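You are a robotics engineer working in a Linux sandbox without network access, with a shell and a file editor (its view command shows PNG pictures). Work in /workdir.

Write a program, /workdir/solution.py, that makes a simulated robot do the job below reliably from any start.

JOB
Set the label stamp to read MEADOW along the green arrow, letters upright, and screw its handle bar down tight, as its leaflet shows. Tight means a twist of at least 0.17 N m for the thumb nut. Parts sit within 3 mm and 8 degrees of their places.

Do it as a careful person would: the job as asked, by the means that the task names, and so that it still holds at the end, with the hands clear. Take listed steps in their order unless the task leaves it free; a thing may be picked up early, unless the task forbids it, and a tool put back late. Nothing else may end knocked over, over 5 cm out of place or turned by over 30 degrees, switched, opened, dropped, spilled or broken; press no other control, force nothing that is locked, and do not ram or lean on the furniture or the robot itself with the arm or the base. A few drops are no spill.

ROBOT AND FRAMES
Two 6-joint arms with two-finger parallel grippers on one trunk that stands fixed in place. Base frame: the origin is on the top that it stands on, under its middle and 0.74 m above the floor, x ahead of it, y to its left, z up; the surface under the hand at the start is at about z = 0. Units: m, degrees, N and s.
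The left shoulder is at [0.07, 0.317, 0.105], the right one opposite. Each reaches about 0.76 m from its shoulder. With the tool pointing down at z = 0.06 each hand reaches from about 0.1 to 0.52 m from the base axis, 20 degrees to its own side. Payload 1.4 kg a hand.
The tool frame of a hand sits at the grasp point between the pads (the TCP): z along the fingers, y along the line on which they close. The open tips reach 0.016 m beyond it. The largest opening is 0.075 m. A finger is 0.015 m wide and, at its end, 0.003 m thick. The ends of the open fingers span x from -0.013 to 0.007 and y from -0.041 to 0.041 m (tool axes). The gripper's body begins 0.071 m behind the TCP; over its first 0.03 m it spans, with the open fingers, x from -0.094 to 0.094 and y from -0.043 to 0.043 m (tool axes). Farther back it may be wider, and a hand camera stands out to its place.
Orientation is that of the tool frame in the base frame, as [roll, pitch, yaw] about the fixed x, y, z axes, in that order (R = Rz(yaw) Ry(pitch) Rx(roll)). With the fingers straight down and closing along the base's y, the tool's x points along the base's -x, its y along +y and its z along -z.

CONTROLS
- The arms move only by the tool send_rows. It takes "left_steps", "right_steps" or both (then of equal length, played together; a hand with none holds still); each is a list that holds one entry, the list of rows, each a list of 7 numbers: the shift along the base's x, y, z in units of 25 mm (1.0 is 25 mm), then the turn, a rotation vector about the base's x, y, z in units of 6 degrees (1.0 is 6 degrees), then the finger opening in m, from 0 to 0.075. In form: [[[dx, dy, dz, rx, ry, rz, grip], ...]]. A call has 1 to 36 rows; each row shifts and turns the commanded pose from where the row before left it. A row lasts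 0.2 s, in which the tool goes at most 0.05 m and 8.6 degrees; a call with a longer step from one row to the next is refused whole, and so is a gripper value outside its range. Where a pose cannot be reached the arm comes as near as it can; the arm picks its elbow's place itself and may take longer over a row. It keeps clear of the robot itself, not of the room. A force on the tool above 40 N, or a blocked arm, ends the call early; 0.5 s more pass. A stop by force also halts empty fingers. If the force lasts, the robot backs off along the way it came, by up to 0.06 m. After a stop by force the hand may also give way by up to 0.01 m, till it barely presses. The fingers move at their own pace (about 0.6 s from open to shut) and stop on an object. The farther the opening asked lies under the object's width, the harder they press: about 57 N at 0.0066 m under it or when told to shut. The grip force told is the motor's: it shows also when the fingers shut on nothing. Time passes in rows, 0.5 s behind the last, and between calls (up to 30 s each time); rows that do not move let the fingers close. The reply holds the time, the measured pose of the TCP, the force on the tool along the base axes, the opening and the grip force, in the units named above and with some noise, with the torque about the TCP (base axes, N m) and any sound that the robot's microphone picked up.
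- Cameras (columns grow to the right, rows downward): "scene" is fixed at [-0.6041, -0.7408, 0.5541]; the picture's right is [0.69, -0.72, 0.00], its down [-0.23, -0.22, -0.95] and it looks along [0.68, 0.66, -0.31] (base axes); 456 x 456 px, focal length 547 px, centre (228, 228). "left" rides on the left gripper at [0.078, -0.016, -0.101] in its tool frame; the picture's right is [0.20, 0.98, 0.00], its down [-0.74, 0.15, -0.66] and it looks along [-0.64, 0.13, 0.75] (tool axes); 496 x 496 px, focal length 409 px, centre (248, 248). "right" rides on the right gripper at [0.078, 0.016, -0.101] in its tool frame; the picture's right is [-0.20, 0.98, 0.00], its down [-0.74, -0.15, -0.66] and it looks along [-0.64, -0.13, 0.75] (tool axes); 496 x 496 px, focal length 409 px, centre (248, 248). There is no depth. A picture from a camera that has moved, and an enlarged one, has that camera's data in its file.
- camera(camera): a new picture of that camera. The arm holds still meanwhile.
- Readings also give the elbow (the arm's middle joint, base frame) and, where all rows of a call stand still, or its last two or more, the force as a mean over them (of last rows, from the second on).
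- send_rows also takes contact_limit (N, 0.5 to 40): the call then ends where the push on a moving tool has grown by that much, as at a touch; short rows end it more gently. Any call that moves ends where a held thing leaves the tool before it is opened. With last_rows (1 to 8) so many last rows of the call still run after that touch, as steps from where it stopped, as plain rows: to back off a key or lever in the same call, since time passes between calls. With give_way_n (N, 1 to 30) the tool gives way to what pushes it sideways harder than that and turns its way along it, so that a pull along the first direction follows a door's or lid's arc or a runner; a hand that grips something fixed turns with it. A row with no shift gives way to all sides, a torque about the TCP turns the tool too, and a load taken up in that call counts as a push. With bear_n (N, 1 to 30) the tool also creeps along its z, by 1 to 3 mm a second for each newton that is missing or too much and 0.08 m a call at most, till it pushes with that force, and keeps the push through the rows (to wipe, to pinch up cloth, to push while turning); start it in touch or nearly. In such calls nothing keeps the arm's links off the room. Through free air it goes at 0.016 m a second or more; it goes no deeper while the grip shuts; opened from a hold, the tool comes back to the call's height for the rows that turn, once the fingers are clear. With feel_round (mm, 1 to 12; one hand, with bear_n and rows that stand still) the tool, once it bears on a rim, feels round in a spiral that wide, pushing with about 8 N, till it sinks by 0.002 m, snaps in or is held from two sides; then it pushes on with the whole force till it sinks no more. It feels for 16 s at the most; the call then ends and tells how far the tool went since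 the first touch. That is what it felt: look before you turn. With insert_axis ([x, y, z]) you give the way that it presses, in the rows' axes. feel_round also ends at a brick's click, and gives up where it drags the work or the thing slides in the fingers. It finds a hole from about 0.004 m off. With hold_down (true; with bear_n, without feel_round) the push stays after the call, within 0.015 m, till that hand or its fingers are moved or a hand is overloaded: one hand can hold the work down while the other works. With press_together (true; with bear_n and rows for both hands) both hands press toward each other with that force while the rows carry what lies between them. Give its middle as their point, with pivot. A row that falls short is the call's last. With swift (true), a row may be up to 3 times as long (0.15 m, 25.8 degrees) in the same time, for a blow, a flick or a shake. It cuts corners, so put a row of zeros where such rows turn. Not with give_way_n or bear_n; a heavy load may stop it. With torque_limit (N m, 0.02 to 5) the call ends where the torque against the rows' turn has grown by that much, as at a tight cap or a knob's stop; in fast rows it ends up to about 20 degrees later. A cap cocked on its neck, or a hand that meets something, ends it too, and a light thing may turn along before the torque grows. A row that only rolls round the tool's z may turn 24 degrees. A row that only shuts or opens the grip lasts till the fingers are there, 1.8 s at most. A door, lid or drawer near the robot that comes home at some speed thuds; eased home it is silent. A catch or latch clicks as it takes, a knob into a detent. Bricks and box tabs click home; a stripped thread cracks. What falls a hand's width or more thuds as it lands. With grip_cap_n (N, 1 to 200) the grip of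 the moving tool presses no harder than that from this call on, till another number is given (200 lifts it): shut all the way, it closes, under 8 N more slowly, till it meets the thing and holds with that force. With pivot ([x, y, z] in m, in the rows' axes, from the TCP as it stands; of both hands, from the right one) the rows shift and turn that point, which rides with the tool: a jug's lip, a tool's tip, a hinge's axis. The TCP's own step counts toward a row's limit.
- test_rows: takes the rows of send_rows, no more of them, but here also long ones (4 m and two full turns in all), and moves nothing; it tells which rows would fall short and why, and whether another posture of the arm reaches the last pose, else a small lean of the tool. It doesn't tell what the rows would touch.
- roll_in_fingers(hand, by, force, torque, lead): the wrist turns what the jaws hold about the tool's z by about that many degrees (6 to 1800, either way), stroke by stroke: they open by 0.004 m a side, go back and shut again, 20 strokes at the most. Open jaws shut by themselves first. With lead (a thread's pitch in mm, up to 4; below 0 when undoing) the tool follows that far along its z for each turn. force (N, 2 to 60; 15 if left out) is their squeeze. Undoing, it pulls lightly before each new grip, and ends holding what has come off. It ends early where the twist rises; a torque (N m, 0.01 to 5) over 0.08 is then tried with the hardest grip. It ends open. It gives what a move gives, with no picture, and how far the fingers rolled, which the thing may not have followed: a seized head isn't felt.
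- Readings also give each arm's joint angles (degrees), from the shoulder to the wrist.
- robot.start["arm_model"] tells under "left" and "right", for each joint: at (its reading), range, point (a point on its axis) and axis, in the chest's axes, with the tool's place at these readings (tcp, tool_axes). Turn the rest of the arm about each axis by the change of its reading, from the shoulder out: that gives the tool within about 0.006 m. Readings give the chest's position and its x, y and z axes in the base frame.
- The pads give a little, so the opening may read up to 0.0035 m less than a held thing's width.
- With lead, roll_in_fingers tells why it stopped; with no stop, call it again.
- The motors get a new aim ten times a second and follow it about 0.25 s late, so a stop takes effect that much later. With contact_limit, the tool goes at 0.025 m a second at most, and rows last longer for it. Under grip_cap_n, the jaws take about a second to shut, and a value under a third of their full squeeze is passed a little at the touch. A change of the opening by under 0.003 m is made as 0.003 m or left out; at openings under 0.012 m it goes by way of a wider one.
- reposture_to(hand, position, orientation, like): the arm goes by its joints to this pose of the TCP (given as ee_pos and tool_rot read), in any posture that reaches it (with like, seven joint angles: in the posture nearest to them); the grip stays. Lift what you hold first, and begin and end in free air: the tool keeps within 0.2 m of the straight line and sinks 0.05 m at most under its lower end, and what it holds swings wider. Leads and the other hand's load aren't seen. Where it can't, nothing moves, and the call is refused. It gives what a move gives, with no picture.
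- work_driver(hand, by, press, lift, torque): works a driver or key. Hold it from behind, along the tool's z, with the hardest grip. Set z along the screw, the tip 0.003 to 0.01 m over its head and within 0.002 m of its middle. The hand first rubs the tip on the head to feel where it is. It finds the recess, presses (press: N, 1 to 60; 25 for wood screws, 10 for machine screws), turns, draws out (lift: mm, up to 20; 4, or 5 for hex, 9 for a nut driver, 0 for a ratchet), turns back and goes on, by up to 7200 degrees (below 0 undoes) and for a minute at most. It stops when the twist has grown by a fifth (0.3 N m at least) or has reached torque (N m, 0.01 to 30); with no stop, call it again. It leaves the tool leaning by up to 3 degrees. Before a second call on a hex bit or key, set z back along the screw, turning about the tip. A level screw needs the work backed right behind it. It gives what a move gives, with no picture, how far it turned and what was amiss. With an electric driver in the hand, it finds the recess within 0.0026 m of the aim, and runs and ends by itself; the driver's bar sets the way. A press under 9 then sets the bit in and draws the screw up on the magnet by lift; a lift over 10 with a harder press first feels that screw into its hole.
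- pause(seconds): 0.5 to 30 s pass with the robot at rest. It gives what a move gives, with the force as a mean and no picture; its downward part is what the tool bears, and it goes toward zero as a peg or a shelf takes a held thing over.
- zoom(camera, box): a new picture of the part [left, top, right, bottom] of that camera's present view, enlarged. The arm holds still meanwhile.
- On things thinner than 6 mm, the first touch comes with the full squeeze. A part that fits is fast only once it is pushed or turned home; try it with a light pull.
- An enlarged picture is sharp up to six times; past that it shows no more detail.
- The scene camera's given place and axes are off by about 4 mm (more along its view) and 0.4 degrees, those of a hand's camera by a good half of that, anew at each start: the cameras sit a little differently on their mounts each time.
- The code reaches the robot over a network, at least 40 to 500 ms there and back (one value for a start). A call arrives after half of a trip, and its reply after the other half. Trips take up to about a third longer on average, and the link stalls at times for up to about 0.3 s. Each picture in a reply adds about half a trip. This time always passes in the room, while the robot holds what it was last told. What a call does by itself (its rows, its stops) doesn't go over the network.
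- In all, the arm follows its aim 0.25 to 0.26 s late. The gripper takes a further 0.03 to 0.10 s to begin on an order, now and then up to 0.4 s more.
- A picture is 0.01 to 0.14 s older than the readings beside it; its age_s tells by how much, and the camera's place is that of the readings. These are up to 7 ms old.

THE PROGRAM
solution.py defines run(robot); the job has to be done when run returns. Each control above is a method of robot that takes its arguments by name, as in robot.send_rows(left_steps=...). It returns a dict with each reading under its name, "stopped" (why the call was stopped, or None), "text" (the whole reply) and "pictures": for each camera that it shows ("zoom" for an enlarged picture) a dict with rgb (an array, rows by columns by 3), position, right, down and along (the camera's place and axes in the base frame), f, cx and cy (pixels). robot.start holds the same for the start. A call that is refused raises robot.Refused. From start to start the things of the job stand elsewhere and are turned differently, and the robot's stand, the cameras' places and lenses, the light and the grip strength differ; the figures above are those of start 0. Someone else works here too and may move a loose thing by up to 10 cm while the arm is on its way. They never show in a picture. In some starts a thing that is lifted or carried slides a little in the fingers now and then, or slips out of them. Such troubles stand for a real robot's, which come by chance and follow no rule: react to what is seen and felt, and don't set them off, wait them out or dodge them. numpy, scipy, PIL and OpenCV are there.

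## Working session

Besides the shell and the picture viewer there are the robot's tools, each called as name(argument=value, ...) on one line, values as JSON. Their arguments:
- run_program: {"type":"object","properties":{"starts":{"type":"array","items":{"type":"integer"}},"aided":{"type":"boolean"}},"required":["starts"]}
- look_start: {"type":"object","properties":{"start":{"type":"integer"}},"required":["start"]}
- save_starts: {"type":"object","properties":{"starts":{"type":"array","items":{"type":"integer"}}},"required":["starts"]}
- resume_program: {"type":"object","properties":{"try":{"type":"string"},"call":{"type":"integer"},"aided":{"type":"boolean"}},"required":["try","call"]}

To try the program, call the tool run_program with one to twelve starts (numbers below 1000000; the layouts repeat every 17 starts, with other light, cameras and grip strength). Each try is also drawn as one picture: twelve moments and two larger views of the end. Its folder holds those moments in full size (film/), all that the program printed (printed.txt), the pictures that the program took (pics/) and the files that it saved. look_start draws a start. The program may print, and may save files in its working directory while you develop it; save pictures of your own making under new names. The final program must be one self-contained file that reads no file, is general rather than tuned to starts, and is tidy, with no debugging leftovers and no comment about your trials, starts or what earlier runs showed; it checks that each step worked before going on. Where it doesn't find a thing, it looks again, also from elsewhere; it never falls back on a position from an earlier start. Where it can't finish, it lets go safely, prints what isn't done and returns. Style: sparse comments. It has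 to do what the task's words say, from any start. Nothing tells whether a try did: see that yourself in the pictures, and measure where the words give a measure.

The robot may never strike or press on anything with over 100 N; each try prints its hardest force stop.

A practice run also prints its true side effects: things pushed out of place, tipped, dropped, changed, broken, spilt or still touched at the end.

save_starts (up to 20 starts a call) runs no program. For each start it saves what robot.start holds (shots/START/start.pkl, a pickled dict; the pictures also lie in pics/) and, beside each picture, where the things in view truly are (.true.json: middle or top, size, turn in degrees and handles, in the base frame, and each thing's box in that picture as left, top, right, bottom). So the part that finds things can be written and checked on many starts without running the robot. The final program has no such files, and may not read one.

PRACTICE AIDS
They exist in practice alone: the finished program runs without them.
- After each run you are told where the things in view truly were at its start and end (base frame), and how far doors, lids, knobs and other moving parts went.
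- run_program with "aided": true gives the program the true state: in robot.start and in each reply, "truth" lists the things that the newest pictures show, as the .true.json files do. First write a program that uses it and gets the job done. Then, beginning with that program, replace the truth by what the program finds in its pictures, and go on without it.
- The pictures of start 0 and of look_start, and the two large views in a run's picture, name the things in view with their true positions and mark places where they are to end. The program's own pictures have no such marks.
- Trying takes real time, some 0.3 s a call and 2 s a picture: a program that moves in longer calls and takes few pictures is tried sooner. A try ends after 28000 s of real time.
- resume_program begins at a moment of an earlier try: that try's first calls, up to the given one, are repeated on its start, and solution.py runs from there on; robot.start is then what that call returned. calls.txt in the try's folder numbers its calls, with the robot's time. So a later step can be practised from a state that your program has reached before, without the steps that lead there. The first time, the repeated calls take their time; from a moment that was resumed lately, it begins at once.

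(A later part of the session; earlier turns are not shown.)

```bash
cd /workdir && cat src/3_arm.py
```

```text
# ---------------------------------------------------------------- what is known about arms and things

class Belief:
    """A Kalman filter over the errors of both arms and the poses of the things."""

    def __init__(self):
        self.x, self.P = np.zeros(0), np.zeros((0, 0))

    def add(self, sigma):
        part = slice(len(self.x), len(self.x) + len(sigma))
        self.x, self.P = np.pad(self.x, (0, len(sigma))), np.pad(self.P, (0, len(sigma)))
        self.fade(part, 0, sigma)
        return part

    def fade(self, part, keep, sigma):
        self.x[part] *= keep
        self.P[part] *= keep
        self.P[:, part] *= keep
        self.P[part, part] += np.diag(np.square(sigma))

    def expect(self, arm, thing):
        """The thing's pose in the arm's camera, and how that depends on the state."""
        X = inv(arm.camera()) @ thing.pose
        H = np.zeros((6, len(self.x)))
        for i in np.r_[arm.part, thing.part, thing.carrier.part if thing.carrier else slice(0)]:
            self.x[i] += 1e-5
            H[:, i] = gap(X, inv(arm.camera()) @ thing.pose) / 1e-5
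            self.x[i] -= 1e-5
        return X, H

    def surprise(self, arm, thing, seen, noise):
        X, H = self.expect(arm, thing)
        e = gap(X, seen)
        return e @ np.linalg.solve(H @ self.P @ H.T + noise, e)

    def update(self, arm, thing, seen, noise):
        before = self.x.copy()
        for _ in range(2):
            X, H = self.expect(arm, thing)
            K = np.linalg.solve(H @ self.P @ H.T + noise, H @ self.P).T
            self.x = before + K @ (gap(X, seen) + H @ (self.x - before))
        A = np.eye(len(self.x)) - K @ H
        self.P = A @ self.P @ A.T + K @ noise @ K.T


class Thing:
    def __init__(self, belief, name, kind, shape, hue=0j):
        self.belief, self.name, self.kind, self.shape, self.hue = belief, name, kind, shape, hue
        self.part, self.home, self.last = belief.add(np.ones(6)), None, None
        self.carrier, self.shunned, self.stuck = None, 0, False
        self.points = np.vstack([solid.points for solid in shape.solids])
        self.middle = (self.points.min(0) + self.points.max(0)) / 2
        self.radius = norm(self.points - self.middle).max()
        self.bulk = np.vstack([self.points * [u, 1, 1] for u in np.linspace(1, 0, int(self.radius / 0.012) + 1)])

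    @property
    def known(self):
        return self.carrier.known if self.carrier else self.home is not None

    @property
    def pose(self):
        d, X = self.belief.x[self.part], self.carrier.pose @ self.home if self.carrier else self.home
        return pose(rot(d[3:]) @ X[:3, :3], X[:3, 3] + d[:3])

    @property
    def seat(self):
        return inv(self.carrier.pose) @ self.pose

    @property
    def centre(self):
        return carry(self.pose, self.middle)

    def put(self, X, across, turn, height=0.2 * MM, tilt=0.1, carrier=None):
        """Gives the thing a pose and its doubts; with a carrier, in the carrier's frame."""
        self.lose(self.last)
        self.home, self.carrier = X, carrier
        self.belief.fade(self.part, 0, [across, across, height, tilt * DEG, tilt * DEG, turn * DEG])
        if carrier:
            carrier.shape.riders[self.shape] = X

    def loosen(self, across, turn, height=0.0, tilt=0.0):
        self.belief.fade(self.part, 1, [across, across, height, tilt * DEG, tilt * DEG, turn * DEG])

    def lose(self, last):
        if self.carrier:
            del self.carrier.shape.riders[self.shape]
        self.last, self.home, self.carrier = last, None, None

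    def rests(self):
        """The ways in which the thing can rest on the table, its middle over the origin; upright first."""
        turns = [rx(0), rx(90), rx(-90), ry(90), ry(-90), rx(180)][:{"block": 6, "nut": 6, "bar": 3}.get(self.kind, 1)]
        return [self.flat(pose(R, -R @ self.middle)) for R in turns]

    def flat(self, X):
        """The nearest pose in which the thing rests on the table."""
        k = np.abs(X[2, :3]).argmax()
        up = X[:3, k] * np.sign(X[2, k])
        lean = np.cross(up, EZ)
        X = about(carry(X, self.middle), rot(lean * np.arccos(min(up[2], 1)) / (norm(lean) + 1e-12))) @ X
        return shift(z=-carry(X, self.points)[:, 2].min()) @ X


# ---------------------------------------------------------------- one arm with its hand and camera

class Arm:
    # Joint offsets, sag, play and passing errors in degrees; then the base's pose and the hand's turn.
    DOUBT = np.r_[1.0, 1.5, 1.5, 2.0, 2.0, 2.0, 0, 0.7, 0.7, 0.5, 0.5, 0, 0.15, 0.05, 0.05, 0.1, 0.1, 0.1,
                  [2 * MM] * 3, [0.2 * DEG] * 3, [0.25 * DEG] * 3, [0.15] * 6]
    WIDE = 0.075
    TUCKED = np.array([0, -25, 25, -5, 0, 0.0])

    def __init__(self, robot, hand, belief):
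        self.robot, self.hand, self.belief = robot, hand, belief
        self.chain, self.part = Chain(robot.start, hand), belief.add(self.DOUBT)
        self.side = np.sign(self.chain.base[1])
        # How far each joint trails its aim when it moves up and when it moves down.
        self.lag = np.array([[0.42, 1.2, 0.85, 0.65, 0.85, 0.8], [-0.42, -1.45, -1.1, -0.65, -0.85, -0.8]])
        self.q, self.aim, self.slack, self.trim = None, None, np.zeros(6), np.zeros((2, 6))
        self.opening, self.load, self.grasp, self.hold, self.tuned = self.WIDE, None, None, None, False
        self.note(robot.start)
        self.view = View(robot.start["pictures"][hand])
        self.mount = inv(self.chain.fk(self.q)) @ self.view.told

    def note(self, reply):
        R = Rotation.from_euler("xyz", reply[self.hand + "_tool_rot"], degrees=True).as_matrix()
        self.width, self.twist = reply[self.hand + "_grip_width"], reply[self.hand + "_wrist_torque"][2]
        self.posture = reply[self.hand + "_joint angles"]
        self.moved_to(self.chain.ik(pose(R, reply[self.hand + "_ee_pos"])))
        return reply

    def moved_to(self, q):
        if self.q is not None:
            self.slack = np.clip(self.slack + (q - self.q) / 0.3, -1, 1)
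            keep = np.exp(-norm(q - self.q) / 30)
            passing = slice(self.part.stop - 6, self.part.stop)
            self.belief.fade(passing, keep, self.DOUBT[-6:] * np.sqrt(1 - keep ** 2))
        self.q = q

    def bend(self, q):
        x = self.belief.x[self.part]
        upper, fore, tool = np.moveaxis(np.cumsum(q[..., 1:4], -1), -1, 0) * DEG
        weight = np.stack([0 * tool, np.sin(upper) + 0.6 * np.cos(fore), np.cos(fore), np.sin(tool),
                           np.sin(q[..., 4] * DEG), 0 * tool], -1)
        return x[:6] + x[6:12] * weight + x[12:18] * self.slack + x[27:]

    def ends(self):
        x = self.belief.x[self.part]
        return shift(*x[18:21]) @ about(self.chain.base, rot(x[21:24])), pose(rot(x[24:27]))

    def tool(self, q=None):
        """Where the tool truly is at these readings."""
        q = self.q if q is None else q
        base, hand = self.ends()
        return base @ self.chain.fk(q + self.bend(q)) @ hand

    def joints(self, T):
        base, hand = self.ends()
        q = self.chain.ik(inv(base) @ T @ inv(hand))
        return q - self.bend(q - self.bend(q))

    def camera(self):
        return self.tool() @ self.mount

    def see(self, box=None):
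        if box is None:
            return View(self.robot.camera(camera=self.hand)["pictures"][self.hand])
        return View(self.robot.zoom(camera=self.hand, box=box)["pictures"]["zoom"])

    def find_mount(self):
        """Places the camera on the hand by the outline of the open fingers."""
        view, shape, told = self.see(), fingers_shape(self.width), inv(self.mount)
        X = pose(told[:3, :3], slide(view, shape, [told], 22)[0][1][:3, 3])
        fit = Fit([view], shape, X, told, np.diag([3 * MM] * 3 + [0.1 * DEG] * 3) ** 2, (10, 6, 4, 3, 2))
        if fit.share > 0.75:
            self.mount = inv(fit.X)
        return fit.share > 0.75

    def take_aim(self):
        """Makes the commanded pose known again: a stop resets it, and it creeps over many rows."""
        aim = np.clip(self.q, self.chain.low + 1, self.chain.high - 1)
        T = self.chain.fk(aim)
        angles = Rotation.from_matrix(T[:3, :3]).as_euler("xyz", degrees=True).tolist()
        try:
            self.note(self.robot.reposture_to(hand=self.hand, position=T[:3, 3].tolist(), orientation=angles,
                                              like=self.posture))
            self.aim = aim
        except self.robot.Refused:
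            self.aim = self.q if self.aim is None else self.aim

    def steps(self, aims):
        """The shift and turn from each aim to the next, in the units of a row."""
        if self.aim is None:
            self.take_aim()
        poses = [self.chain.fk(q) for q in (self.aim, *aims)]
        return [np.r_[(B - A)[:3, 3] / 0.025, unrot(B[:3, :3] @ A[:3, :3].T) / DEG / 6]
                for A, B in zip(poses, poses[1:])]

    def barred(self, path):
        """Which postures of this path the robot would stop short of, to keep clear of itself."""
        rows = [step.tolist() + [self.opening] for step in self.steps(path)]
        short = re.search(r"fall short: row ([\d, ]+)", self.robot.test_rows(**{self.hand + "_steps": [rows]})["text"])
        return [int(n) - 1 for n in re.findall(r"\d+", short[1])] if short else []

    def cramped(self, T):
        """A cost for working at T: the more, the nearer the robot's body or other arm is; inf if it is in the way."""
        ways = [-EZ / 2, *(d / norm(d) for d in np.array([self.chain.base - T[:3, 3], -T[:3, 3]]) * [1, 1, 0])]
        down = [*self.rise(T, 0.05)[::-2], self.joints(T)]
        tucked = np.r_[down[0][0], self.TUCKED[1:5], down[0][5]]
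        probes = [(0.0, q) for q in (*np.linspace(self.q, tucked, 5)[1:], *np.linspace(tucked, down[0], 4)[1:-1])]
        probes += [(np.inf, q) for q in down]
        for cost, distance in ((np.inf, 0.005), (12.0, 0.010), (4.0, 0.016)):
            near = self.joints(np.array([shift(*distance * way) @ T for way in ways]))
            probes += [(cost, q) for q in near[self.chain.margin(near) > 0]]
        return max((probes[i][0] for i in self.barred([q for _, q in probes])), default=0.0)

    def send(self, aims, **options):
        aims, rows = np.clip(aims, self.chain.low + 0.3, self.chain.high - 0.3), []
        for step in self.steps(aims):
            n = int(max(norm(step[:3]) / 1.9, norm(step[3:]) / 1.4)) + 1
            rows += [(step / n).tolist() + [self.opening]] * n
        self.aim = aims[-1]
        return all(self.play(rows[i:i + 36], **options) for i in range(0, len(rows), 36))

    def play(self, rows, **options):
        """False if the rows ended at the torque limit that was asked for."""
        reply = self.note(self.robot.send_rows(**{self.hand + "_steps": [rows]}, **options))
        short = "out of reach" in reply["text"] and np.array(rows)[:, :6].any()
        stopped = reply["stopped"] or ("fell short" if short else "")
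        if stopped:
            self.aim = None
            if "torque_limit" not in options or "torque" not in stopped:
                raise Setback(f"the {self.hand} arm {stopped}")
        return not stopped

    def ahead(self, path):
        """Aims that lead each joint along the path by its friction, and the way in which each last moves."""
        aims, at, way = [], self.q, np.zeros(6)
        for q in path:
            moves = np.abs(q - at) > 0.04
            way, at = np.where(moves, np.sign(q - at), way), np.where(moves, q, at)
            aims.append(at + (way > 0) * self.lag[0] + (way < 0) * self.lag[1])
        return aims, way

    def follow(self, path, pace=0.04, press=False, **options):
        path = np.vstack([self.q, path])
        steps = [apart(self.chain.fk(a), self.chain.fk(b)) for a, b in zip(path, path[1:])]
        cost = np.c_[np.array(steps) / [pace, 200 * pace], np.abs(np.diff(path, axis=0)) / (200 * pace)].max(1)
        cost = np.r_[0, np.cumsum(cost + 1e-6)]
        t = np.linspace(0, 1, int(1.4 * cost[-1]) + 2)[1:]
        t = cost[-1] * (t - 0.4 * np.sin(2 * np.pi * t) / (2 * np.pi))
        aims, way = self.ahead(np.array([np.interp(t, cost, column) for column in path.T]).T)
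        far = np.abs(path[-1] - self.q) > 1.0
        arrived = self.send(aims + [aims[-1]] * 2 + ([] if press else [path[-1]]), **options)
        if not press:
            short = np.clip(path[-1] - self.q, -0.5, 0.5)
            self.lag += 0.15 * short * far * np.array([way > 0, way < 0])
        return arrived

    def line(self, T, start=None):
        A = self.tool() if start is None else start
        turn, (length, angle) = unrot(T[:3, :3] @ A[:3, :3].T), apart(A, T)
        t = np.linspace(0, 1, int(max(length / 0.005, angle / 3)) + 2)[1:]
        path = self.joints(np.array([pose(rot(turn * u) @ A[:3, :3], A[:3, 3] + u * (T - A)[:3, 3]) for u in t]))
        if self.chain.margin(path).min() < -1:
            raise Setback(f"the {self.hand} arm cannot reach")
        return path

    def rise(self, T, height):
        """A path up from T that draws away from the arm's base if near, and leans out as far as the wrist needs."""
        out = (T[:3, 3] - self.chain.base) * [1, 1, 0]
        near, out = max(0.15 - norm(out), 0), out / norm(out)
        leans = np.array([about(T[:3, 3], rot(np.cross(out, EZ) * a * DEG)) @ T for a in np.arange(0, 50, 0.5)])
        path, ease = [], min(self.chain.ease(self.joints(T)), 2.5)
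        for z in np.linspace(0, height, int(height / 0.008) + 2)[1:]:
            q = self.joints(shift(*z * EZ + out * np.clip(0.6 * z - 0.004, 0, near)) @ leans)
            margin = np.minimum(self.chain.margin(q), 2.5)
            if margin.max() < 0:
                break
            path.append(q[np.argmax(10 * margin + np.minimum(self.chain.ease(q), ease))])
        return path or [self.joints(T)]

    def miss(self, T, point, q):
        now = self.tool(q)
        return np.r_[carry(T, point) - carry(now, point), unrot(T[:3, :3] @ now[:3, :3].T)]

    def settle(self, T, point, within, above=0.0, tries=7):
        """Fine moves till the point of the tool is on its place in T, or will be once the shoulder sinks by `above`.

        The shoulder and the elbow stick and jump, so they are only used for larger errors. True if nothing had to move.
        """
        for attempt in range(tries):
            e = self.miss(T, point, self.q)
            J = np.array([e - self.miss(T, point, self.q + d) for d in np.eye(6) * 0.1]).T / 0.1
            sink = e[2] / J[2, 1]
            coarse = abs(e[2] + above) > 2.5 * MM
            if above:
                e = self.miss(T, point, self.q + np.eye(6)[1] * sink)
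            coarse |= norm(e[3:5]) > 2.2 * DEG
            if not coarse and norm(e[:2]) < within and abs(e[5]) < 0.5 * DEG + within / 0.1:
                return attempt == 0
            if coarse:
                dq = self.joints(T) - self.q + np.eye(6)[1] * above / J[2, 1]
            else:
                weight = np.array([1 / MM, 1 / MM, 0.2 / MM, 0.15 / DEG, 0.15 / DEG, 1 / DEG])
                A = np.vstack([J * weight[:, None], np.diag([0.1, 0.01 if above else 99, 99, 0.1, 0.1, 0.1])])
                dq = np.linalg.lstsq(A, np.r_[e * weight, np.zeros(6)], rcond=None)[0] * [1, 0, 0, 1, 1, 1]
            if self.chain.margin(self.q + dq) < -1:
                raise Setback(f"the {self.hand} arm cannot reach")
            self.inch(dq)
        return False

    def inch(self, dq):
        """A short move. What a joint fell short by, or went too far, is added to its next one."""
        goal, way = self.q + dq, np.array([dq > 0.03, dq < -0.03])
        aim = goal + ((self.lag + self.trim) * way).sum(0)
        self.send([aim] * 3 + [goal + (self.lag + self.trim).mean(0)])
        short = goal - self.q
        stuck = np.abs(short) > 0.7 * np.abs(dq)
        self.trim = np.clip(self.trim + way * (0.6 * np.clip(short, -0.4, 0.4) + 0.04 * stuck * np.sign(dq)), -0.6, 0.6)

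    def grip(self, opening, **options):
        self.opening = min(float(opening), self.WIDE)
        self.play([[0] * 6 + [self.opening]] * 2, **options)
```

run_program(starts=[116,117,118,119,120,121], aided=false)

```text
start 116: the program ran to its end; ended at 1526 s after 740 calls; force stops 0; side effects: none; picture: runs/031_start116/film.png
truly, at the start (base frame, m): letter block middle [0.226, 0.202, 0.017], turned 89.0 degrees; letter block middle [0.354, -0.2, 0.017], turned -38.0 degrees; letter block middle [0.591, -0.209, 0.017], turned -158.0 degrees; letter block middle [0.114, -0.07, 0.017], turned 140.0 degrees; letter block middle [0.249, -0.119, 0.017], turned 145.0 degrees; letter block middle [0.172, -0.134, 0.017], turned 43.0 degrees; handle bar middle [0.439, -0.447, 0.032], turned -75.0 degrees; thumb nut middle [0.505, -0.318, 0.007], turned 120.0 degrees; thumb nut middle [0.558, -0.259, 0.007], turned 177.0 degrees; stamp frame middle [0.419, -0.133, 0.044], turned -45.0 degrees; letter holder middle [0.235, 0.03, 0.009], turned -45.0 degrees; stamp leaflet middle [0.648, 0.007, 0.133], turned -48.0 degrees
truly, at the end (base frame, m): letter block middle [0.38, -0.094, 0.028], turned -45.0 degrees; letter block middle [0.396, -0.109, 0.028], turned -45.0 degrees; letter block middle [0.411, -0.125, 0.028], turned -45.0 degrees; letter block middle [0.427, -0.141, 0.028], turned -44.0 degrees; letter block middle [0.442, -0.157, 0.028], turned -45.0 degrees; letter block middle [0.457, -0.172, 0.028], turned -45.0 degrees; handle bar middle [0.418, -0.133, 0.077], turned -46.0 degrees; thumb nut middle [0.359, -0.073, 0.064], turned 90.0 degrees; thumb nut middle [0.479, -0.194, 0.064], turned 4.0 degrees;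 stamp frame middle [0.419, -0.133, 0.044], turned -45.0 degrees; charcoal carton middle [-0.232, 0.355, 0.01], turned -51.0 degrees; letter holder middle [0.235, 0.03, 0.009], turned -45.0 degrees
Setback: the thumb nut 1 is not where it was
Setback: the right arm stopped in row 6 (right hand): the held thing left the tool; the commanded pose is now the measured one
Setback: the right arm stopped in row 6 (right hand): the held thing left the tool; the commanded pose is now the measured one
Done: the stamp reads MEADOW and both thumb nuts are tight.

start 117: the program ran to its end; ended at 1337 s after 768 calls; force stops 0; side effects: none; picture: runs/031_start117/film.png
truly, at the start (base frame, m): letter block middle [0.352, 0.276, 0.017], turned -43.0 degrees; letter block middle [0.523, 0.238, 0.017], turned 61.0 degrees; letter block middle [0.226, 0.281, 0.017], turned 55.0 degrees; letter block middle [0.534, 0.163, 0.017], turned -33.0 degrees; letter block middle [0.446, 0.027, 0.017], turned 133.0 degrees; letter block middle [0.304, -0.178, 0.017], turned -169.0 degrees; handle bar middle [0.305, -0.344, 0.032], turned 11.0 degrees; thumb nut middle [0.435, -0.185, 0.007], turned 21.0 degrees; thumb nut middle [0.406, -0.471, 0.007], turned -26.0 degrees; letter holder middle [0.337, 0.155, 0.009], turned -90.0 degrees; stamp frame middle [0.352, -0.09, 0.044], turned -90.0 degrees; stamp leaflet middle [0.64, -0.082, 0.133], turned -91.0 degrees; toy lantern middle [0.242, -0.661, 0.049], turned -90.0 degrees; toadstool cap middle [0.332, -0.69, 0.01], turned -90.0 degrees; plant feed carton middle [0.392, 0.715, 0.01], turned -82.0 degrees; coir tablet middle [0.317, 0.72, 0.01], turned -90.0 degrees
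truly, at the end (base frame, m): letter block middle [0.353, -0.034, 0.028], turned -90.0 degrees; letter block middle [0.352, -0.079, 0.028], turned -91.0 degrees; letter block middle [0.352, -0.1, 0.028], turned -90.0 degrees; letter block middle [0.352, -0.122, 0.028], turned -91.0 degrees; letter block middle [0.351, -0.145, 0.028], turned -91.0 degrees; handle bar middle [0.352, -0.089, 0.077], turned 89.0 degrees; thumb nut middle [0.352, -0.175, 0.064], turned -167.0 degrees; toy lantern middle [0.242, -0.661, 0.049], turned -90.0 degrees; letter holder middle [0.337, 0.155, 0.009], turned -90.0 degrees; toadstool stem middle [0.242, -0.703, 0.033], turned -90.0 degrees; toadstool cap middle [0.332, -0.69, 0.01], turned -90.0 degrees; toadstool stem middle [0.242, -0.745, 0.033], turned -90.0 degrees; peg holder middle [0.242, -0.745, 0.01], turned -90.0 degrees; coir tablet middle [0.317, 0.72, 0.01], turned -90.0 degrees; stamp frame middle [0.352, -0.09, 0.044], turned -90.0 degrees; plant feed carton middle [0.392, 0.715, 0.01], turned -82.0 degrees
Setback: the thumb nut 2 is not where it was
Done: the stamp reads MEADOW and both thumb nuts are tight.

start 118: the program ran to its end; ended at 1429 s after 718 calls; force stops 0; side effects: none; picture: runs/031_start118/film.png
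truly, at the start (base frame, m): letter block middle [0.209, 0.34, 0.017], turned -81.0 degrees; letter block middle [0.441, 0.45, 0.017], turned 98.0 degrees; letter block middle [0.239, -0.017, 0.017], turned -38.0 degrees; letter block middle [0.227, 0.124, 0.017], turned 176.0 degrees; letter block middle [0.437, 0.265, 0.017], turned -37.0 degrees; letter block middle [0.178, 0.021, 0.017], turned -36.0 degrees; handle bar middle [0.312, -0.315, 0.032], turned -27.0 degrees; thumb nut middle [0.162, -0.157, 0.007], turned -23.0 degrees; thumb nut middle [0.428, -0.012, 0.007], turned 152.0 degrees; letter holder middle [0.337, 0.305, 0.009], turned -90.0 degrees; stamp leaflet middle [0.602, 0.158, 0.133], turned -79.0 degrees; stamp frame middle [0.352, 0.06, 0.044], turned -90.0 degrees; toy lantern middle [0.242, -0.511, 0.049], turned -90.0 degrees; toadstool cap middle [0.332, -0.54, 0.01], turned -90.0 degrees; toadstool stem middle [0.242, -0.553, 0.033], turned -90.0 degrees; toadstool cap middle [0.377, -0.6, 0.01], turned -90.0 degrees
truly, at the end (base frame, m): letter block middle [0.352, 0.115, 0.028], turned -90.0 degrees; letter block middle [0.352, 0.093, 0.028], turned -90.0 degrees; letter block middle [0.352, 0.071, 0.028], turned -90.0 degrees; letter block middle [0.352, 0.048, 0.028], turned -90.0 degrees; handle bar middle [0.352, 0.06, 0.077], turned -90.0 degrees; thumb nut middle [0.351, -0.025, 0.064], turned 44.0 degrees; thumb nut middle [0.353, 0.145, 0.064], turned 134.0 degrees; toy lantern middle [0.242, -0.511, 0.049], turned -90.0 degrees; toadstool stem middle [0.242, -0.553, 0.033], turned -90.0 degrees; toadstool stem middle [0.242, -0.595, 0.033], turned -90.0 degrees; letter holder middle [0.337, 0.305, 0.009], turned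 -90.0 degrees; peg holder middle [0.242, -0.595, 0.01], turned -90.0 degrees; toadstool cap middle [0.332, -0.54, 0.01], turned -90.0 degrees; chimney pot middle [0.242, -0.637, 0.027], turned -90.0 degrees; toadstool stem middle [0.242, -0.679, 0.033], turned -90.0 degrees; toadstool cap middle [0.377, -0.6, 0.01], turned -90.0 degrees
Setback: the letter A is not where it was
Done: the stamp reads MEADOW and both thumb nuts are tight.

start 119: the program ran to its end; ended at 2205 s after 1278 calls; force stops 0; side effects: none; picture: runs/031_start119/film.png
truly, at the start (base frame, m): letter block middle [0.273, 0.22, 0.017], turned -10.0 degrees; letter block middle [0.336, 0.51, 0.017], turned 122.0 degrees; letter block middle [0.458, 0.279, 0.017], turned 119.0 degrees; letter block middle [0.208, 0.159, 0.017], turned -146.0 degrees; letter block middle [0.562, 0.443, 0.017], turned -125.0 degrees; handle bar middle [0.146, -0.076, 0.032], turned 62.0 degrees; thumb nut middle [0.218, 0.096, 0.007], turned -93.0 degrees; thumb nut middle [0.423, -0.019, 0.007], turned 94.0 degrees; toadstool cap middle [0.332, -0.44, 0.01], turned -90.0 degrees; toy lantern middle [0.242, -0.411, 0.049], turned -90.0 degrees; toadstool stem middle [0.242, -0.453, 0.033], turned -90.0 degrees; letter holder middle [0.337, 0.405, 0.009], turned -90.0 degrees; peg holder middle [0.242, -0.495, 0.01], turned -90.0 degrees; charcoal carton middle [0.237, 0.965, 0.01], turned -96.0 degrees; moss tin middle [0.157, 0.965, 0.01], turned -70.0 degrees; coir tablet middle [0.317, 0.97, 0.01], turned -90.0 degrees
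truly, at the end (base frame, m): letter block middle [0.352, 0.215, 0.028], turned -90.0 degrees; letter block middle [0.352, 0.194, 0.028], turned -90.0 degrees; letter block middle [0.352, 0.172, 0.028], turned -90.0 degrees; letter block middle [0.352, 0.15, 0.028], turned -90.0 degrees; letter block middle [0.352, 0.127, 0.028], turned -90.0 degrees; letter block middle [0.352, 0.105, 0.028], turned -90.0 degrees; handle bar middle [0.351, 0.161, 0.077], turned 90.0 degrees; thumb nut middle [0.352, 0.245, 0.064], turned -58.0 degrees; toy lantern middle [0.242, -0.411, 0.049], turned -90.0 degrees; toadstool stem middle [0.242, -0.453, 0.033], turned -90.0 degrees; toadstool stem middle [0.242, -0.495, 0.033], turned -90.0 degrees; peg holder middle [0.242, -0.495, 0.01], turned -90.0 degrees; chimney pot middle [0.242, -0.537, 0.027], turned -90.0 degrees; letter holder middle [0.337, 0.405, 0.009], turned -90.0 degrees; toadstool cap middle [0.332, -0.44, 0.01], turned -90.0 degrees; toadstool stem middle [0.242, -0.579, 0.033], turned -90.0 degrees
Setback: cannot find the letter E
Setback: cannot find the letter E
Setback: the letter A is not where it was
Setback: the thumb nut 2 is not where it was
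Done: the stamp reads MEADOW and both thumb nuts are tight.

start 120: the program ran to its end; ended at 1451 s after 803 calls; force stops 0; side effects: none; picture: runs/031_start120/film.png
truly, at the start (base frame, m): letter block middle [0.451, -0.013, 0.017], turned 80.0 degrees; letter block middle [0.48, 0.28, 0.017], turned 85.0 degrees; letter block middle [0.237, 0.224, 0.017], turned 69.0 degrees; letter block middle [0.472, 0.222, 0.017], turned 166.0 degrees; letter block middle [0.531, 0.35, 0.017], turned -127.0 degrees; letter block middle [0.205, 0.16, 0.017], turned 27.0 degrees; handle bar middle [0.348, -0.338, 0.032], turned 150.0 degrees; thumb nut middle [0.333, -0.118, 0.007], turned -135.0 degrees; thumb nut middle [0.21, -0.189, 0.007], turned 148.0 degrees; letter holder middle [0.337, 0.305, 0.009], turned -90.0 degrees; stamp frame middle [0.352, 0.06, 0.044], turned -90.0 degrees; toy lantern middle [0.242, -0.511, 0.049], turned -90.0 degrees; toadstool cap middle [0.332, -0.54, 0.01], turned -90.0 degrees; toadstool stem middle [0.242, -0.553, 0.033], turned -90.0 degrees; stamp leaflet middle [0.629, 0.065, 0.133], turned -89.0 degrees; toadstool cap middle [0.377, -0.6, 0.01], turned -90.0 degrees
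truly, at the end (base frame, m): letter block middle [0.353, 0.115, 0.028], turned -91.0 degrees; letter block middle [0.353, 0.093, 0.028], turned -90.0 degrees; letter block middle [0.352, 0.071, 0.028], turned -91.0 degrees; letter block middle [0.352, 0.049, 0.028], turned -90.0 degrees; letter block middle [0.351, 0.004, 0.028], turned -90.0 degrees; handle bar middle [0.352, 0.06, 0.077], turned 89.0 degrees; thumb nut middle [0.353, 0.145, 0.064], turned -155.0 degrees; thumb nut middle [0.351, -0.025, 0.064], turned -123.0 degrees; toy lantern middle [0.242, -0.511, 0.049], turned -90.0 degrees; toadstool stem middle [0.242, -0.553, 0.033], turned -90.0 degrees; toadstool stem middle [0.242, -0.595, 0.033], turned -90.0 degrees; letter holder middle [0.337, 0.305, 0.009], turned -90.0 degrees; peg holder middle [0.242, -0.595, 0.01], turned -90.0 degrees; toadstool cap middle [0.332, -0.54, 0.01], turned -90.0 degrees; chimney pot middle [0.242, -0.637, 0.027], turned -90.0 degrees; toadstool stem middle [0.242, -0.679, 0.033], turned -90.0 degrees
Done: the stamp reads MEADOW and both thumb nuts are tight.

start 121: the program ran to its end; ended at 1639 s after 814 calls; force stops 0; side effects: none; picture: runs/031_start121/film.png
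truly, at the start (base frame, m): letter block middle [0.205, 0.003, 0.017], turned 96.0 degrees; letter block middle [0.46, 0.027, 0.017], turned 151.0 degrees; letter block middle [0.236, -0.105, 0.017], turned -167.0 degrees; letter block middle [0.426, 0.115, 0.017], turned -166.0 degrees; letter block middle [0.448, 0.171, 0.017], turned -62.0 degrees; letter block middle [0.257, 0.024, 0.017], turned 179.0 degrees; handle bar middle [0.268, -0.411, 0.032], turned 102.0 degrees; thumb nut middle [0.278, -0.226, 0.007], turned 141.0 degrees; thumb nut middle [0.485, -0.295, 0.007], turned 165.0 degrees; letter holder middle [0.337, 0.205, 0.009], turned -90.0 degrees; stamp frame middle [0.352, -0.04, 0.044], turned -90.0 degrees; stamp leaflet middle [0.615, -0.042, 0.133], turned -88.0 degrees; toy lantern middle [0.242, -0.611, 0.049], turned -90.0 degrees; toadstool cap middle [0.332, -0.64, 0.01], turned -90.0 degrees; peg holder middle [0.242, -0.695, 0.01], turned -90.0 degrees
truly, at the end (base frame, m): letter block middle [0.353, 0.015, 0.028], turned -91.0 degrees; letter block middle [0.352, -0.007, 0.028], turned -91.0 degrees; letter block middle [0.352, -0.029, 0.028], turned -90.0 degrees; letter block middle [0.352, -0.051, 0.028], turned -90.0 degrees; letter block middle [0.352, -0.095, 0.028], turned -90.0 degrees; handle bar middle [0.352, -0.041, 0.077], turned 90.0 degrees; thumb nut middle [0.353, 0.045, 0.064], turned 87.0 degrees; thumb nut middle [0.352, -0.125, 0.064], turned -21.0 degrees; toy lantern middle [0.242, -0.611, 0.049], turned -90.0 degrees; toadstool stem middle [0.242, -0.653, 0.033], turned -90.0 degrees; letter holder middle [0.337, 0.205, 0.009], turned -90.0 degrees; toadstool stem middle [0.242, -0.695, 0.033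], turned -90.0 degrees; toadstool cap middle [0.332, -0.64, 0.01], turned -90.0 degrees; peg holder middle [0.242, -0.695, 0.01], turned -90.0 degrees; chimney pot middle [0.242, -0.737, 0.027], turned -90.0 degrees; toadstool cap middle [0.377, -0.7, 0.01], turned -90.0 degrees
Setback: the right arm stopped in row 8 (right hand): the held thing left the tool; the commanded pose is now the measured one
Setback: the right arm stopped in row 7 (right hand): the held thing left the tool; the commanded pose is now the measured one
Done: the stamp reads MEADOW and both thumb nuts are tight.
```

View /workdir/runs/031_start116/film.png

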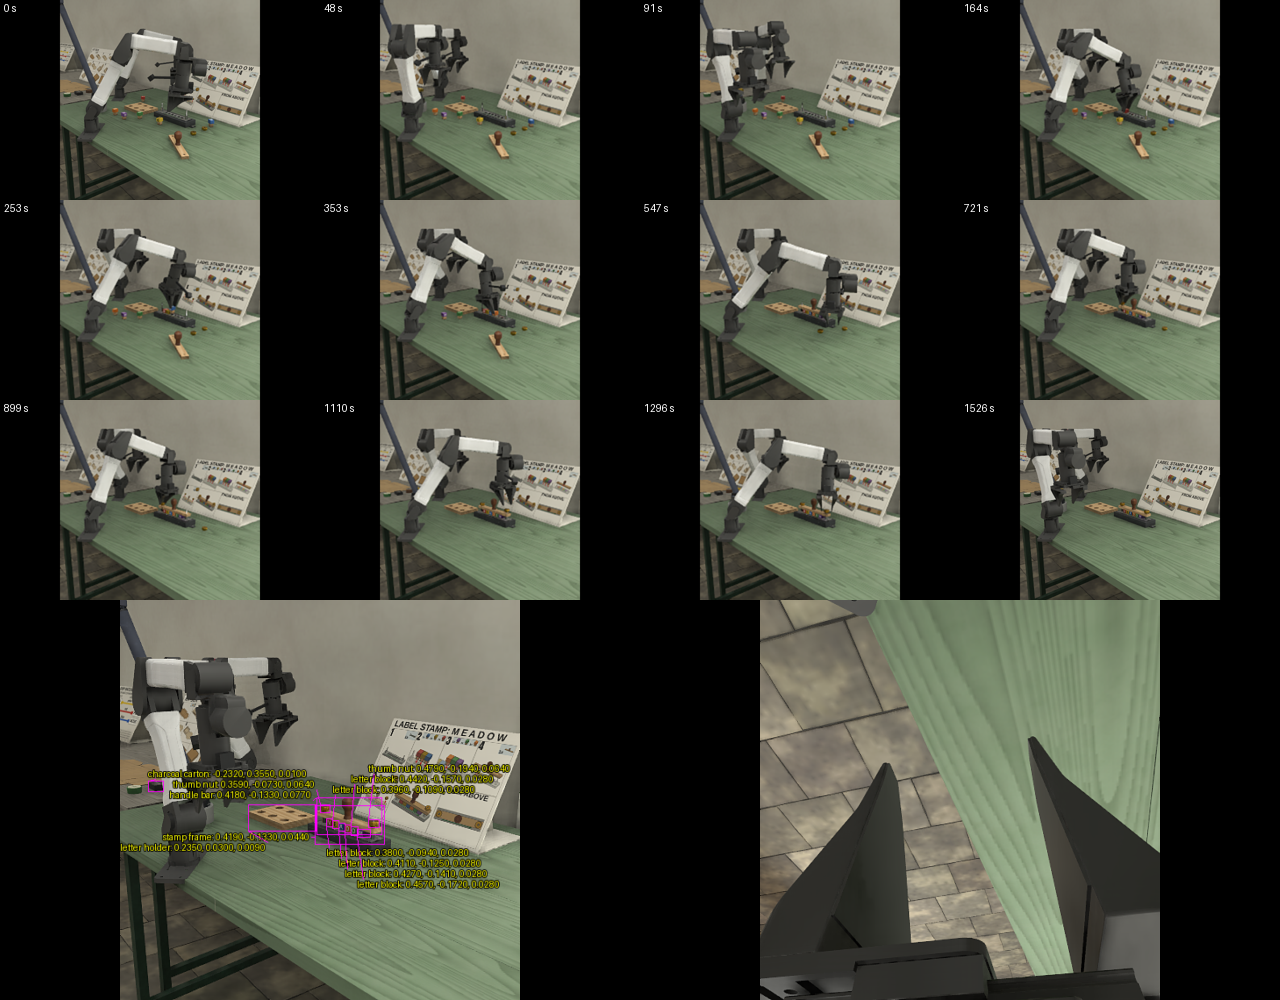

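```bash
cd /workdir && ls runs/031_start119 runs/031_start119/film; ls runs/031_start119/pics | wc -l; cat runs/031_start119/printed.txt; head -5 runs/031_start119/calls.txt | cut -c1-200
```

```text
runs/031_start119:
calls.txt
film
film.png
pics
printed.txt
solution.py

runs/031_start119/film:
00_0s.png
01_55s.png
02_111s.png
03_188s.png
04_301s.png
05_468s.png
06_783s.png
07_967s.png
08_1198s.png
09_1479s.png
10_1820s.png
11_2205s.png
704
Setback: cannot find the letter E
Setback: cannot find the letter E
Setback: the letter A is not where it was
Setback: the thumb nut 2 is not where it was
Done: the stamp reads MEADOW and both thumb nuts are tight.
1 0.2 s camera
2 0.3 s camera
3 0.4 s camera
4 5.4 s reposture_to
5 5.5 s test_rows
```

```bash
cd /workdir && ls runs/031_start119/pics | head -30 | tr '\n' ' '; echo; ls runs/031_start119/pics | grep -c png; awk '{print $4}' runs/031_start119/calls.txt | head -520 | uniq -c | awk '{printf "%s×%s ", $2, $1}' | sed 's/send_rows/S/g;s/reposture_to/R/g;s/test_rows/T/g;s/camera/C/g;s/zoom/Z/g;s/×1 / /g' | cut -c1-2500; cat mont.py
```

```text
000_left.json 000_left.png 000_right.json 000_right.png 000_scene.json 000_scene.png 001_left.json 001_left.png 002_right.json 002_right.png 003_right.json 003_right.png 012_right.json 012_right.png 013_zoom.json 013_zoom.png 014_zoom.json 014_zoom.png 019_right.json 019_right.png 020_zoom.json 020_zoom.png 021_zoom.json 021_zoom.png 022_zoom.json 022_zoom.png 033_left.json 033_left.png 034_zoom.json 034_zoom.png 
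352
C×3 R T S R T S C Z×2 R T S C Z×3 R T S R T S C Z×4 R T S C R T S C R T S C R T S C R T S C R T S C R T S C R T S C R T S R T S C R T S C R T S C R T S C R T S C R T S C R T S C R T S C Z R T S C Z R T S C Z R T×5 R T S C R T S×2 R T S C R T S C R T S R T S C R T S C R T S R T S C R T S R T S C R T S C R T S C R T S C R T S×2 R T S C R T S C R T S C R T×5 R T×5 R T S C R T S R T S C R T S C R T S C R×3 pause C×3 R T S C R T S C R T S C R T S C R T S C Z R T S C Z R T S C Z R T S R T S C R T S C R T S R T S C Z R T S C R T S R T S C R T S C R T S C R T S C R T S C R T S C R T S R T S C R T S C R T S C R T S C R T S C Z R T S C R T S R T S C R T S C R T S×2 C R×2 T S C R T S C R T S C Z R T S R T S C R T S×2 C R T S C R T S R T S C R T S C R T S×2 C R T S R T S C R T S C R T S C R T S R T S C R T S C R T S C R T S C R T S C Z pause C×3 Z R T S C Z R T S C Z R T S C R T S C R T S C R T S C R T S R T S C R T S C R T S C R T S R T S C R T S C R T S C R T S C R T S R T S C R T S C R T S C R T S C R T S C R 
import sys,cv2,numpy as np
def mont(files,out,cols=3,size=None):
    ims=[cv2.imread(f) if isinstance(f,str) else f for f in files]
    size=size or max(i.shape[0] for i in ims)
    o=[]
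    for f,i in zip(files,ims):
        s=size/max(i.shape[:2]); i=cv2.resize(i,None,fx=s,fy=s,interpolation=cv2.INTER_AREA if s<1 else cv2.INTER_CUBIC)
        c=np.zeros((size,size,3),np.uint8); c[:i.shape[0],:i.shape[1]]=i[:size,:size]
        if isinstance(f,str): cv2.putText(c,f.split('/')[-1][:-4],(3,14),0,0.5,(0,255,255),1)
        o.append(c)
    while len(o)%cols: o.append(o[0]*0)
    cv2.imwrite(out,np.vstack([np.hstack(o[i:i+cols]) for i in range(0,len(o),cols)]))
if __name__=='__main__':
    mont(sys.argv[4:],sys.argv[1],int(sys.argv[2]),int(sys.argv[3]))
```

look_start(start=119)

```text
t: 0.0
left_ee_pos: [0.2021, 0.6237, 0.1054]
left_tool_rot: [-180.0, -0.7, -179.0]
left_contact_force: [0.8, -0.3, -0.3]
left_wrist_torque: [0.02, 0.03, 0.0]
left_grip_width: 0.075
left_grasp_force: 0.0
left_joint angles: [-59.9, 23.0, 0.0, 81.4, 76.0, 90.6, -58.9]
left_elbow: [0.1219, 0.407, 0.348]
right_ee_pos: [0.3991, -0.2934, 0.1215]
right_tool_rot: [179.2, -0.9, 179.7]
right_contact_force: [0.2, -0.4, 0.0]
right_wrist_torque: [0.0, 0.03, -0.01]
right_grip_width: 0.075
right_grasp_force: 0.0
right_joint angles: [0.6, 25.9, 0.0, 73.7, 81.3, 89.2, 0.9]
right_elbow: [0.1951, -0.2991, 0.343]
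chest position: [0.0001, -0.0, 0.105]
chest axes: [[1.0, 0.0, 0.0], [0.0, 1.0, 0.0], [0.0, 0.0, 1.0]]
pictures: runs/032_start119/pics/000_scene.png, runs/032_start119/pics/000_right.png, runs/032_start119/pics/000_left.png
```

```bash
cd /workdir && python3 mont.py /tmp/m.png 8 200 $(ls runs/031_start119/pics/*.png | sed -n 4,51p) && echo ok
```

```text
ok
```

View /tmp/m.png

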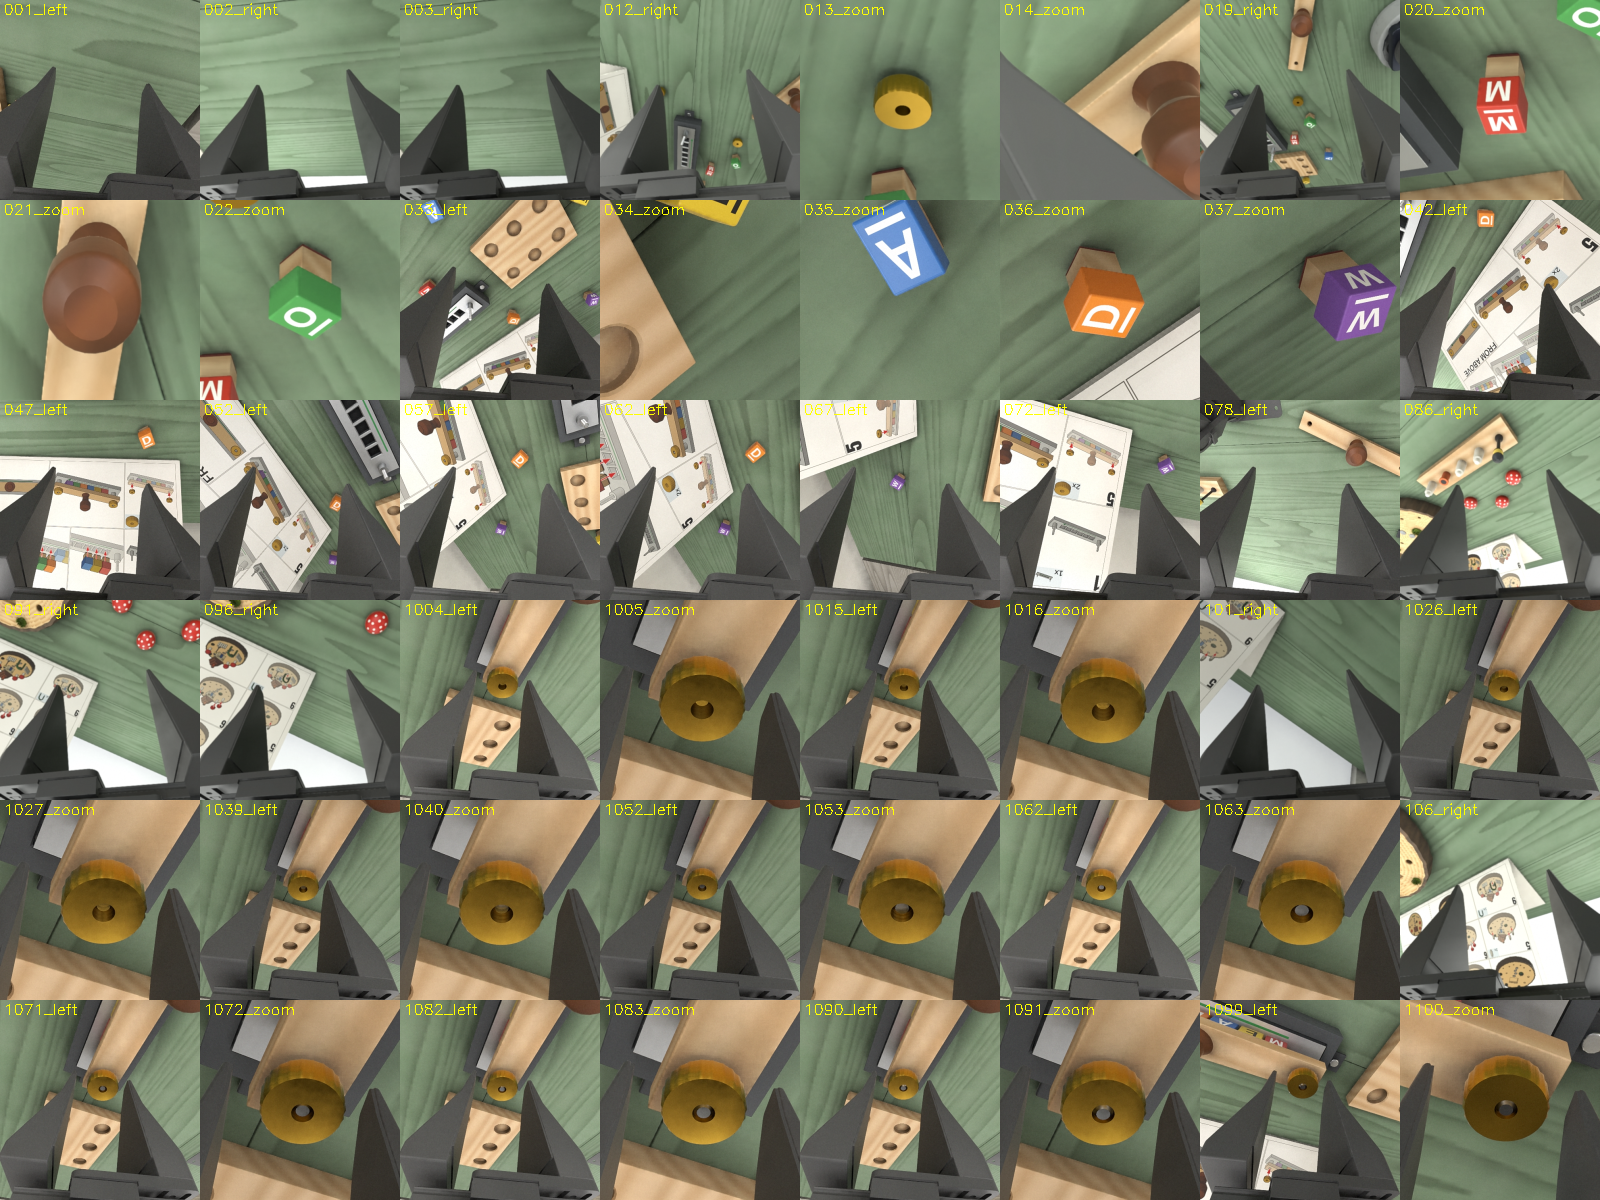

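```bash
cd /workdir && python3 mont.py /tmp/m.png 10 160 $(ls runs/031_start119/pics/*.png | awk -F/ '{n=$4+0; if(n>=100 && n<=640) print n, $0}' | sort -n | cut -d' ' -f2 | head -120) && echo ok
```

```text
ok
```

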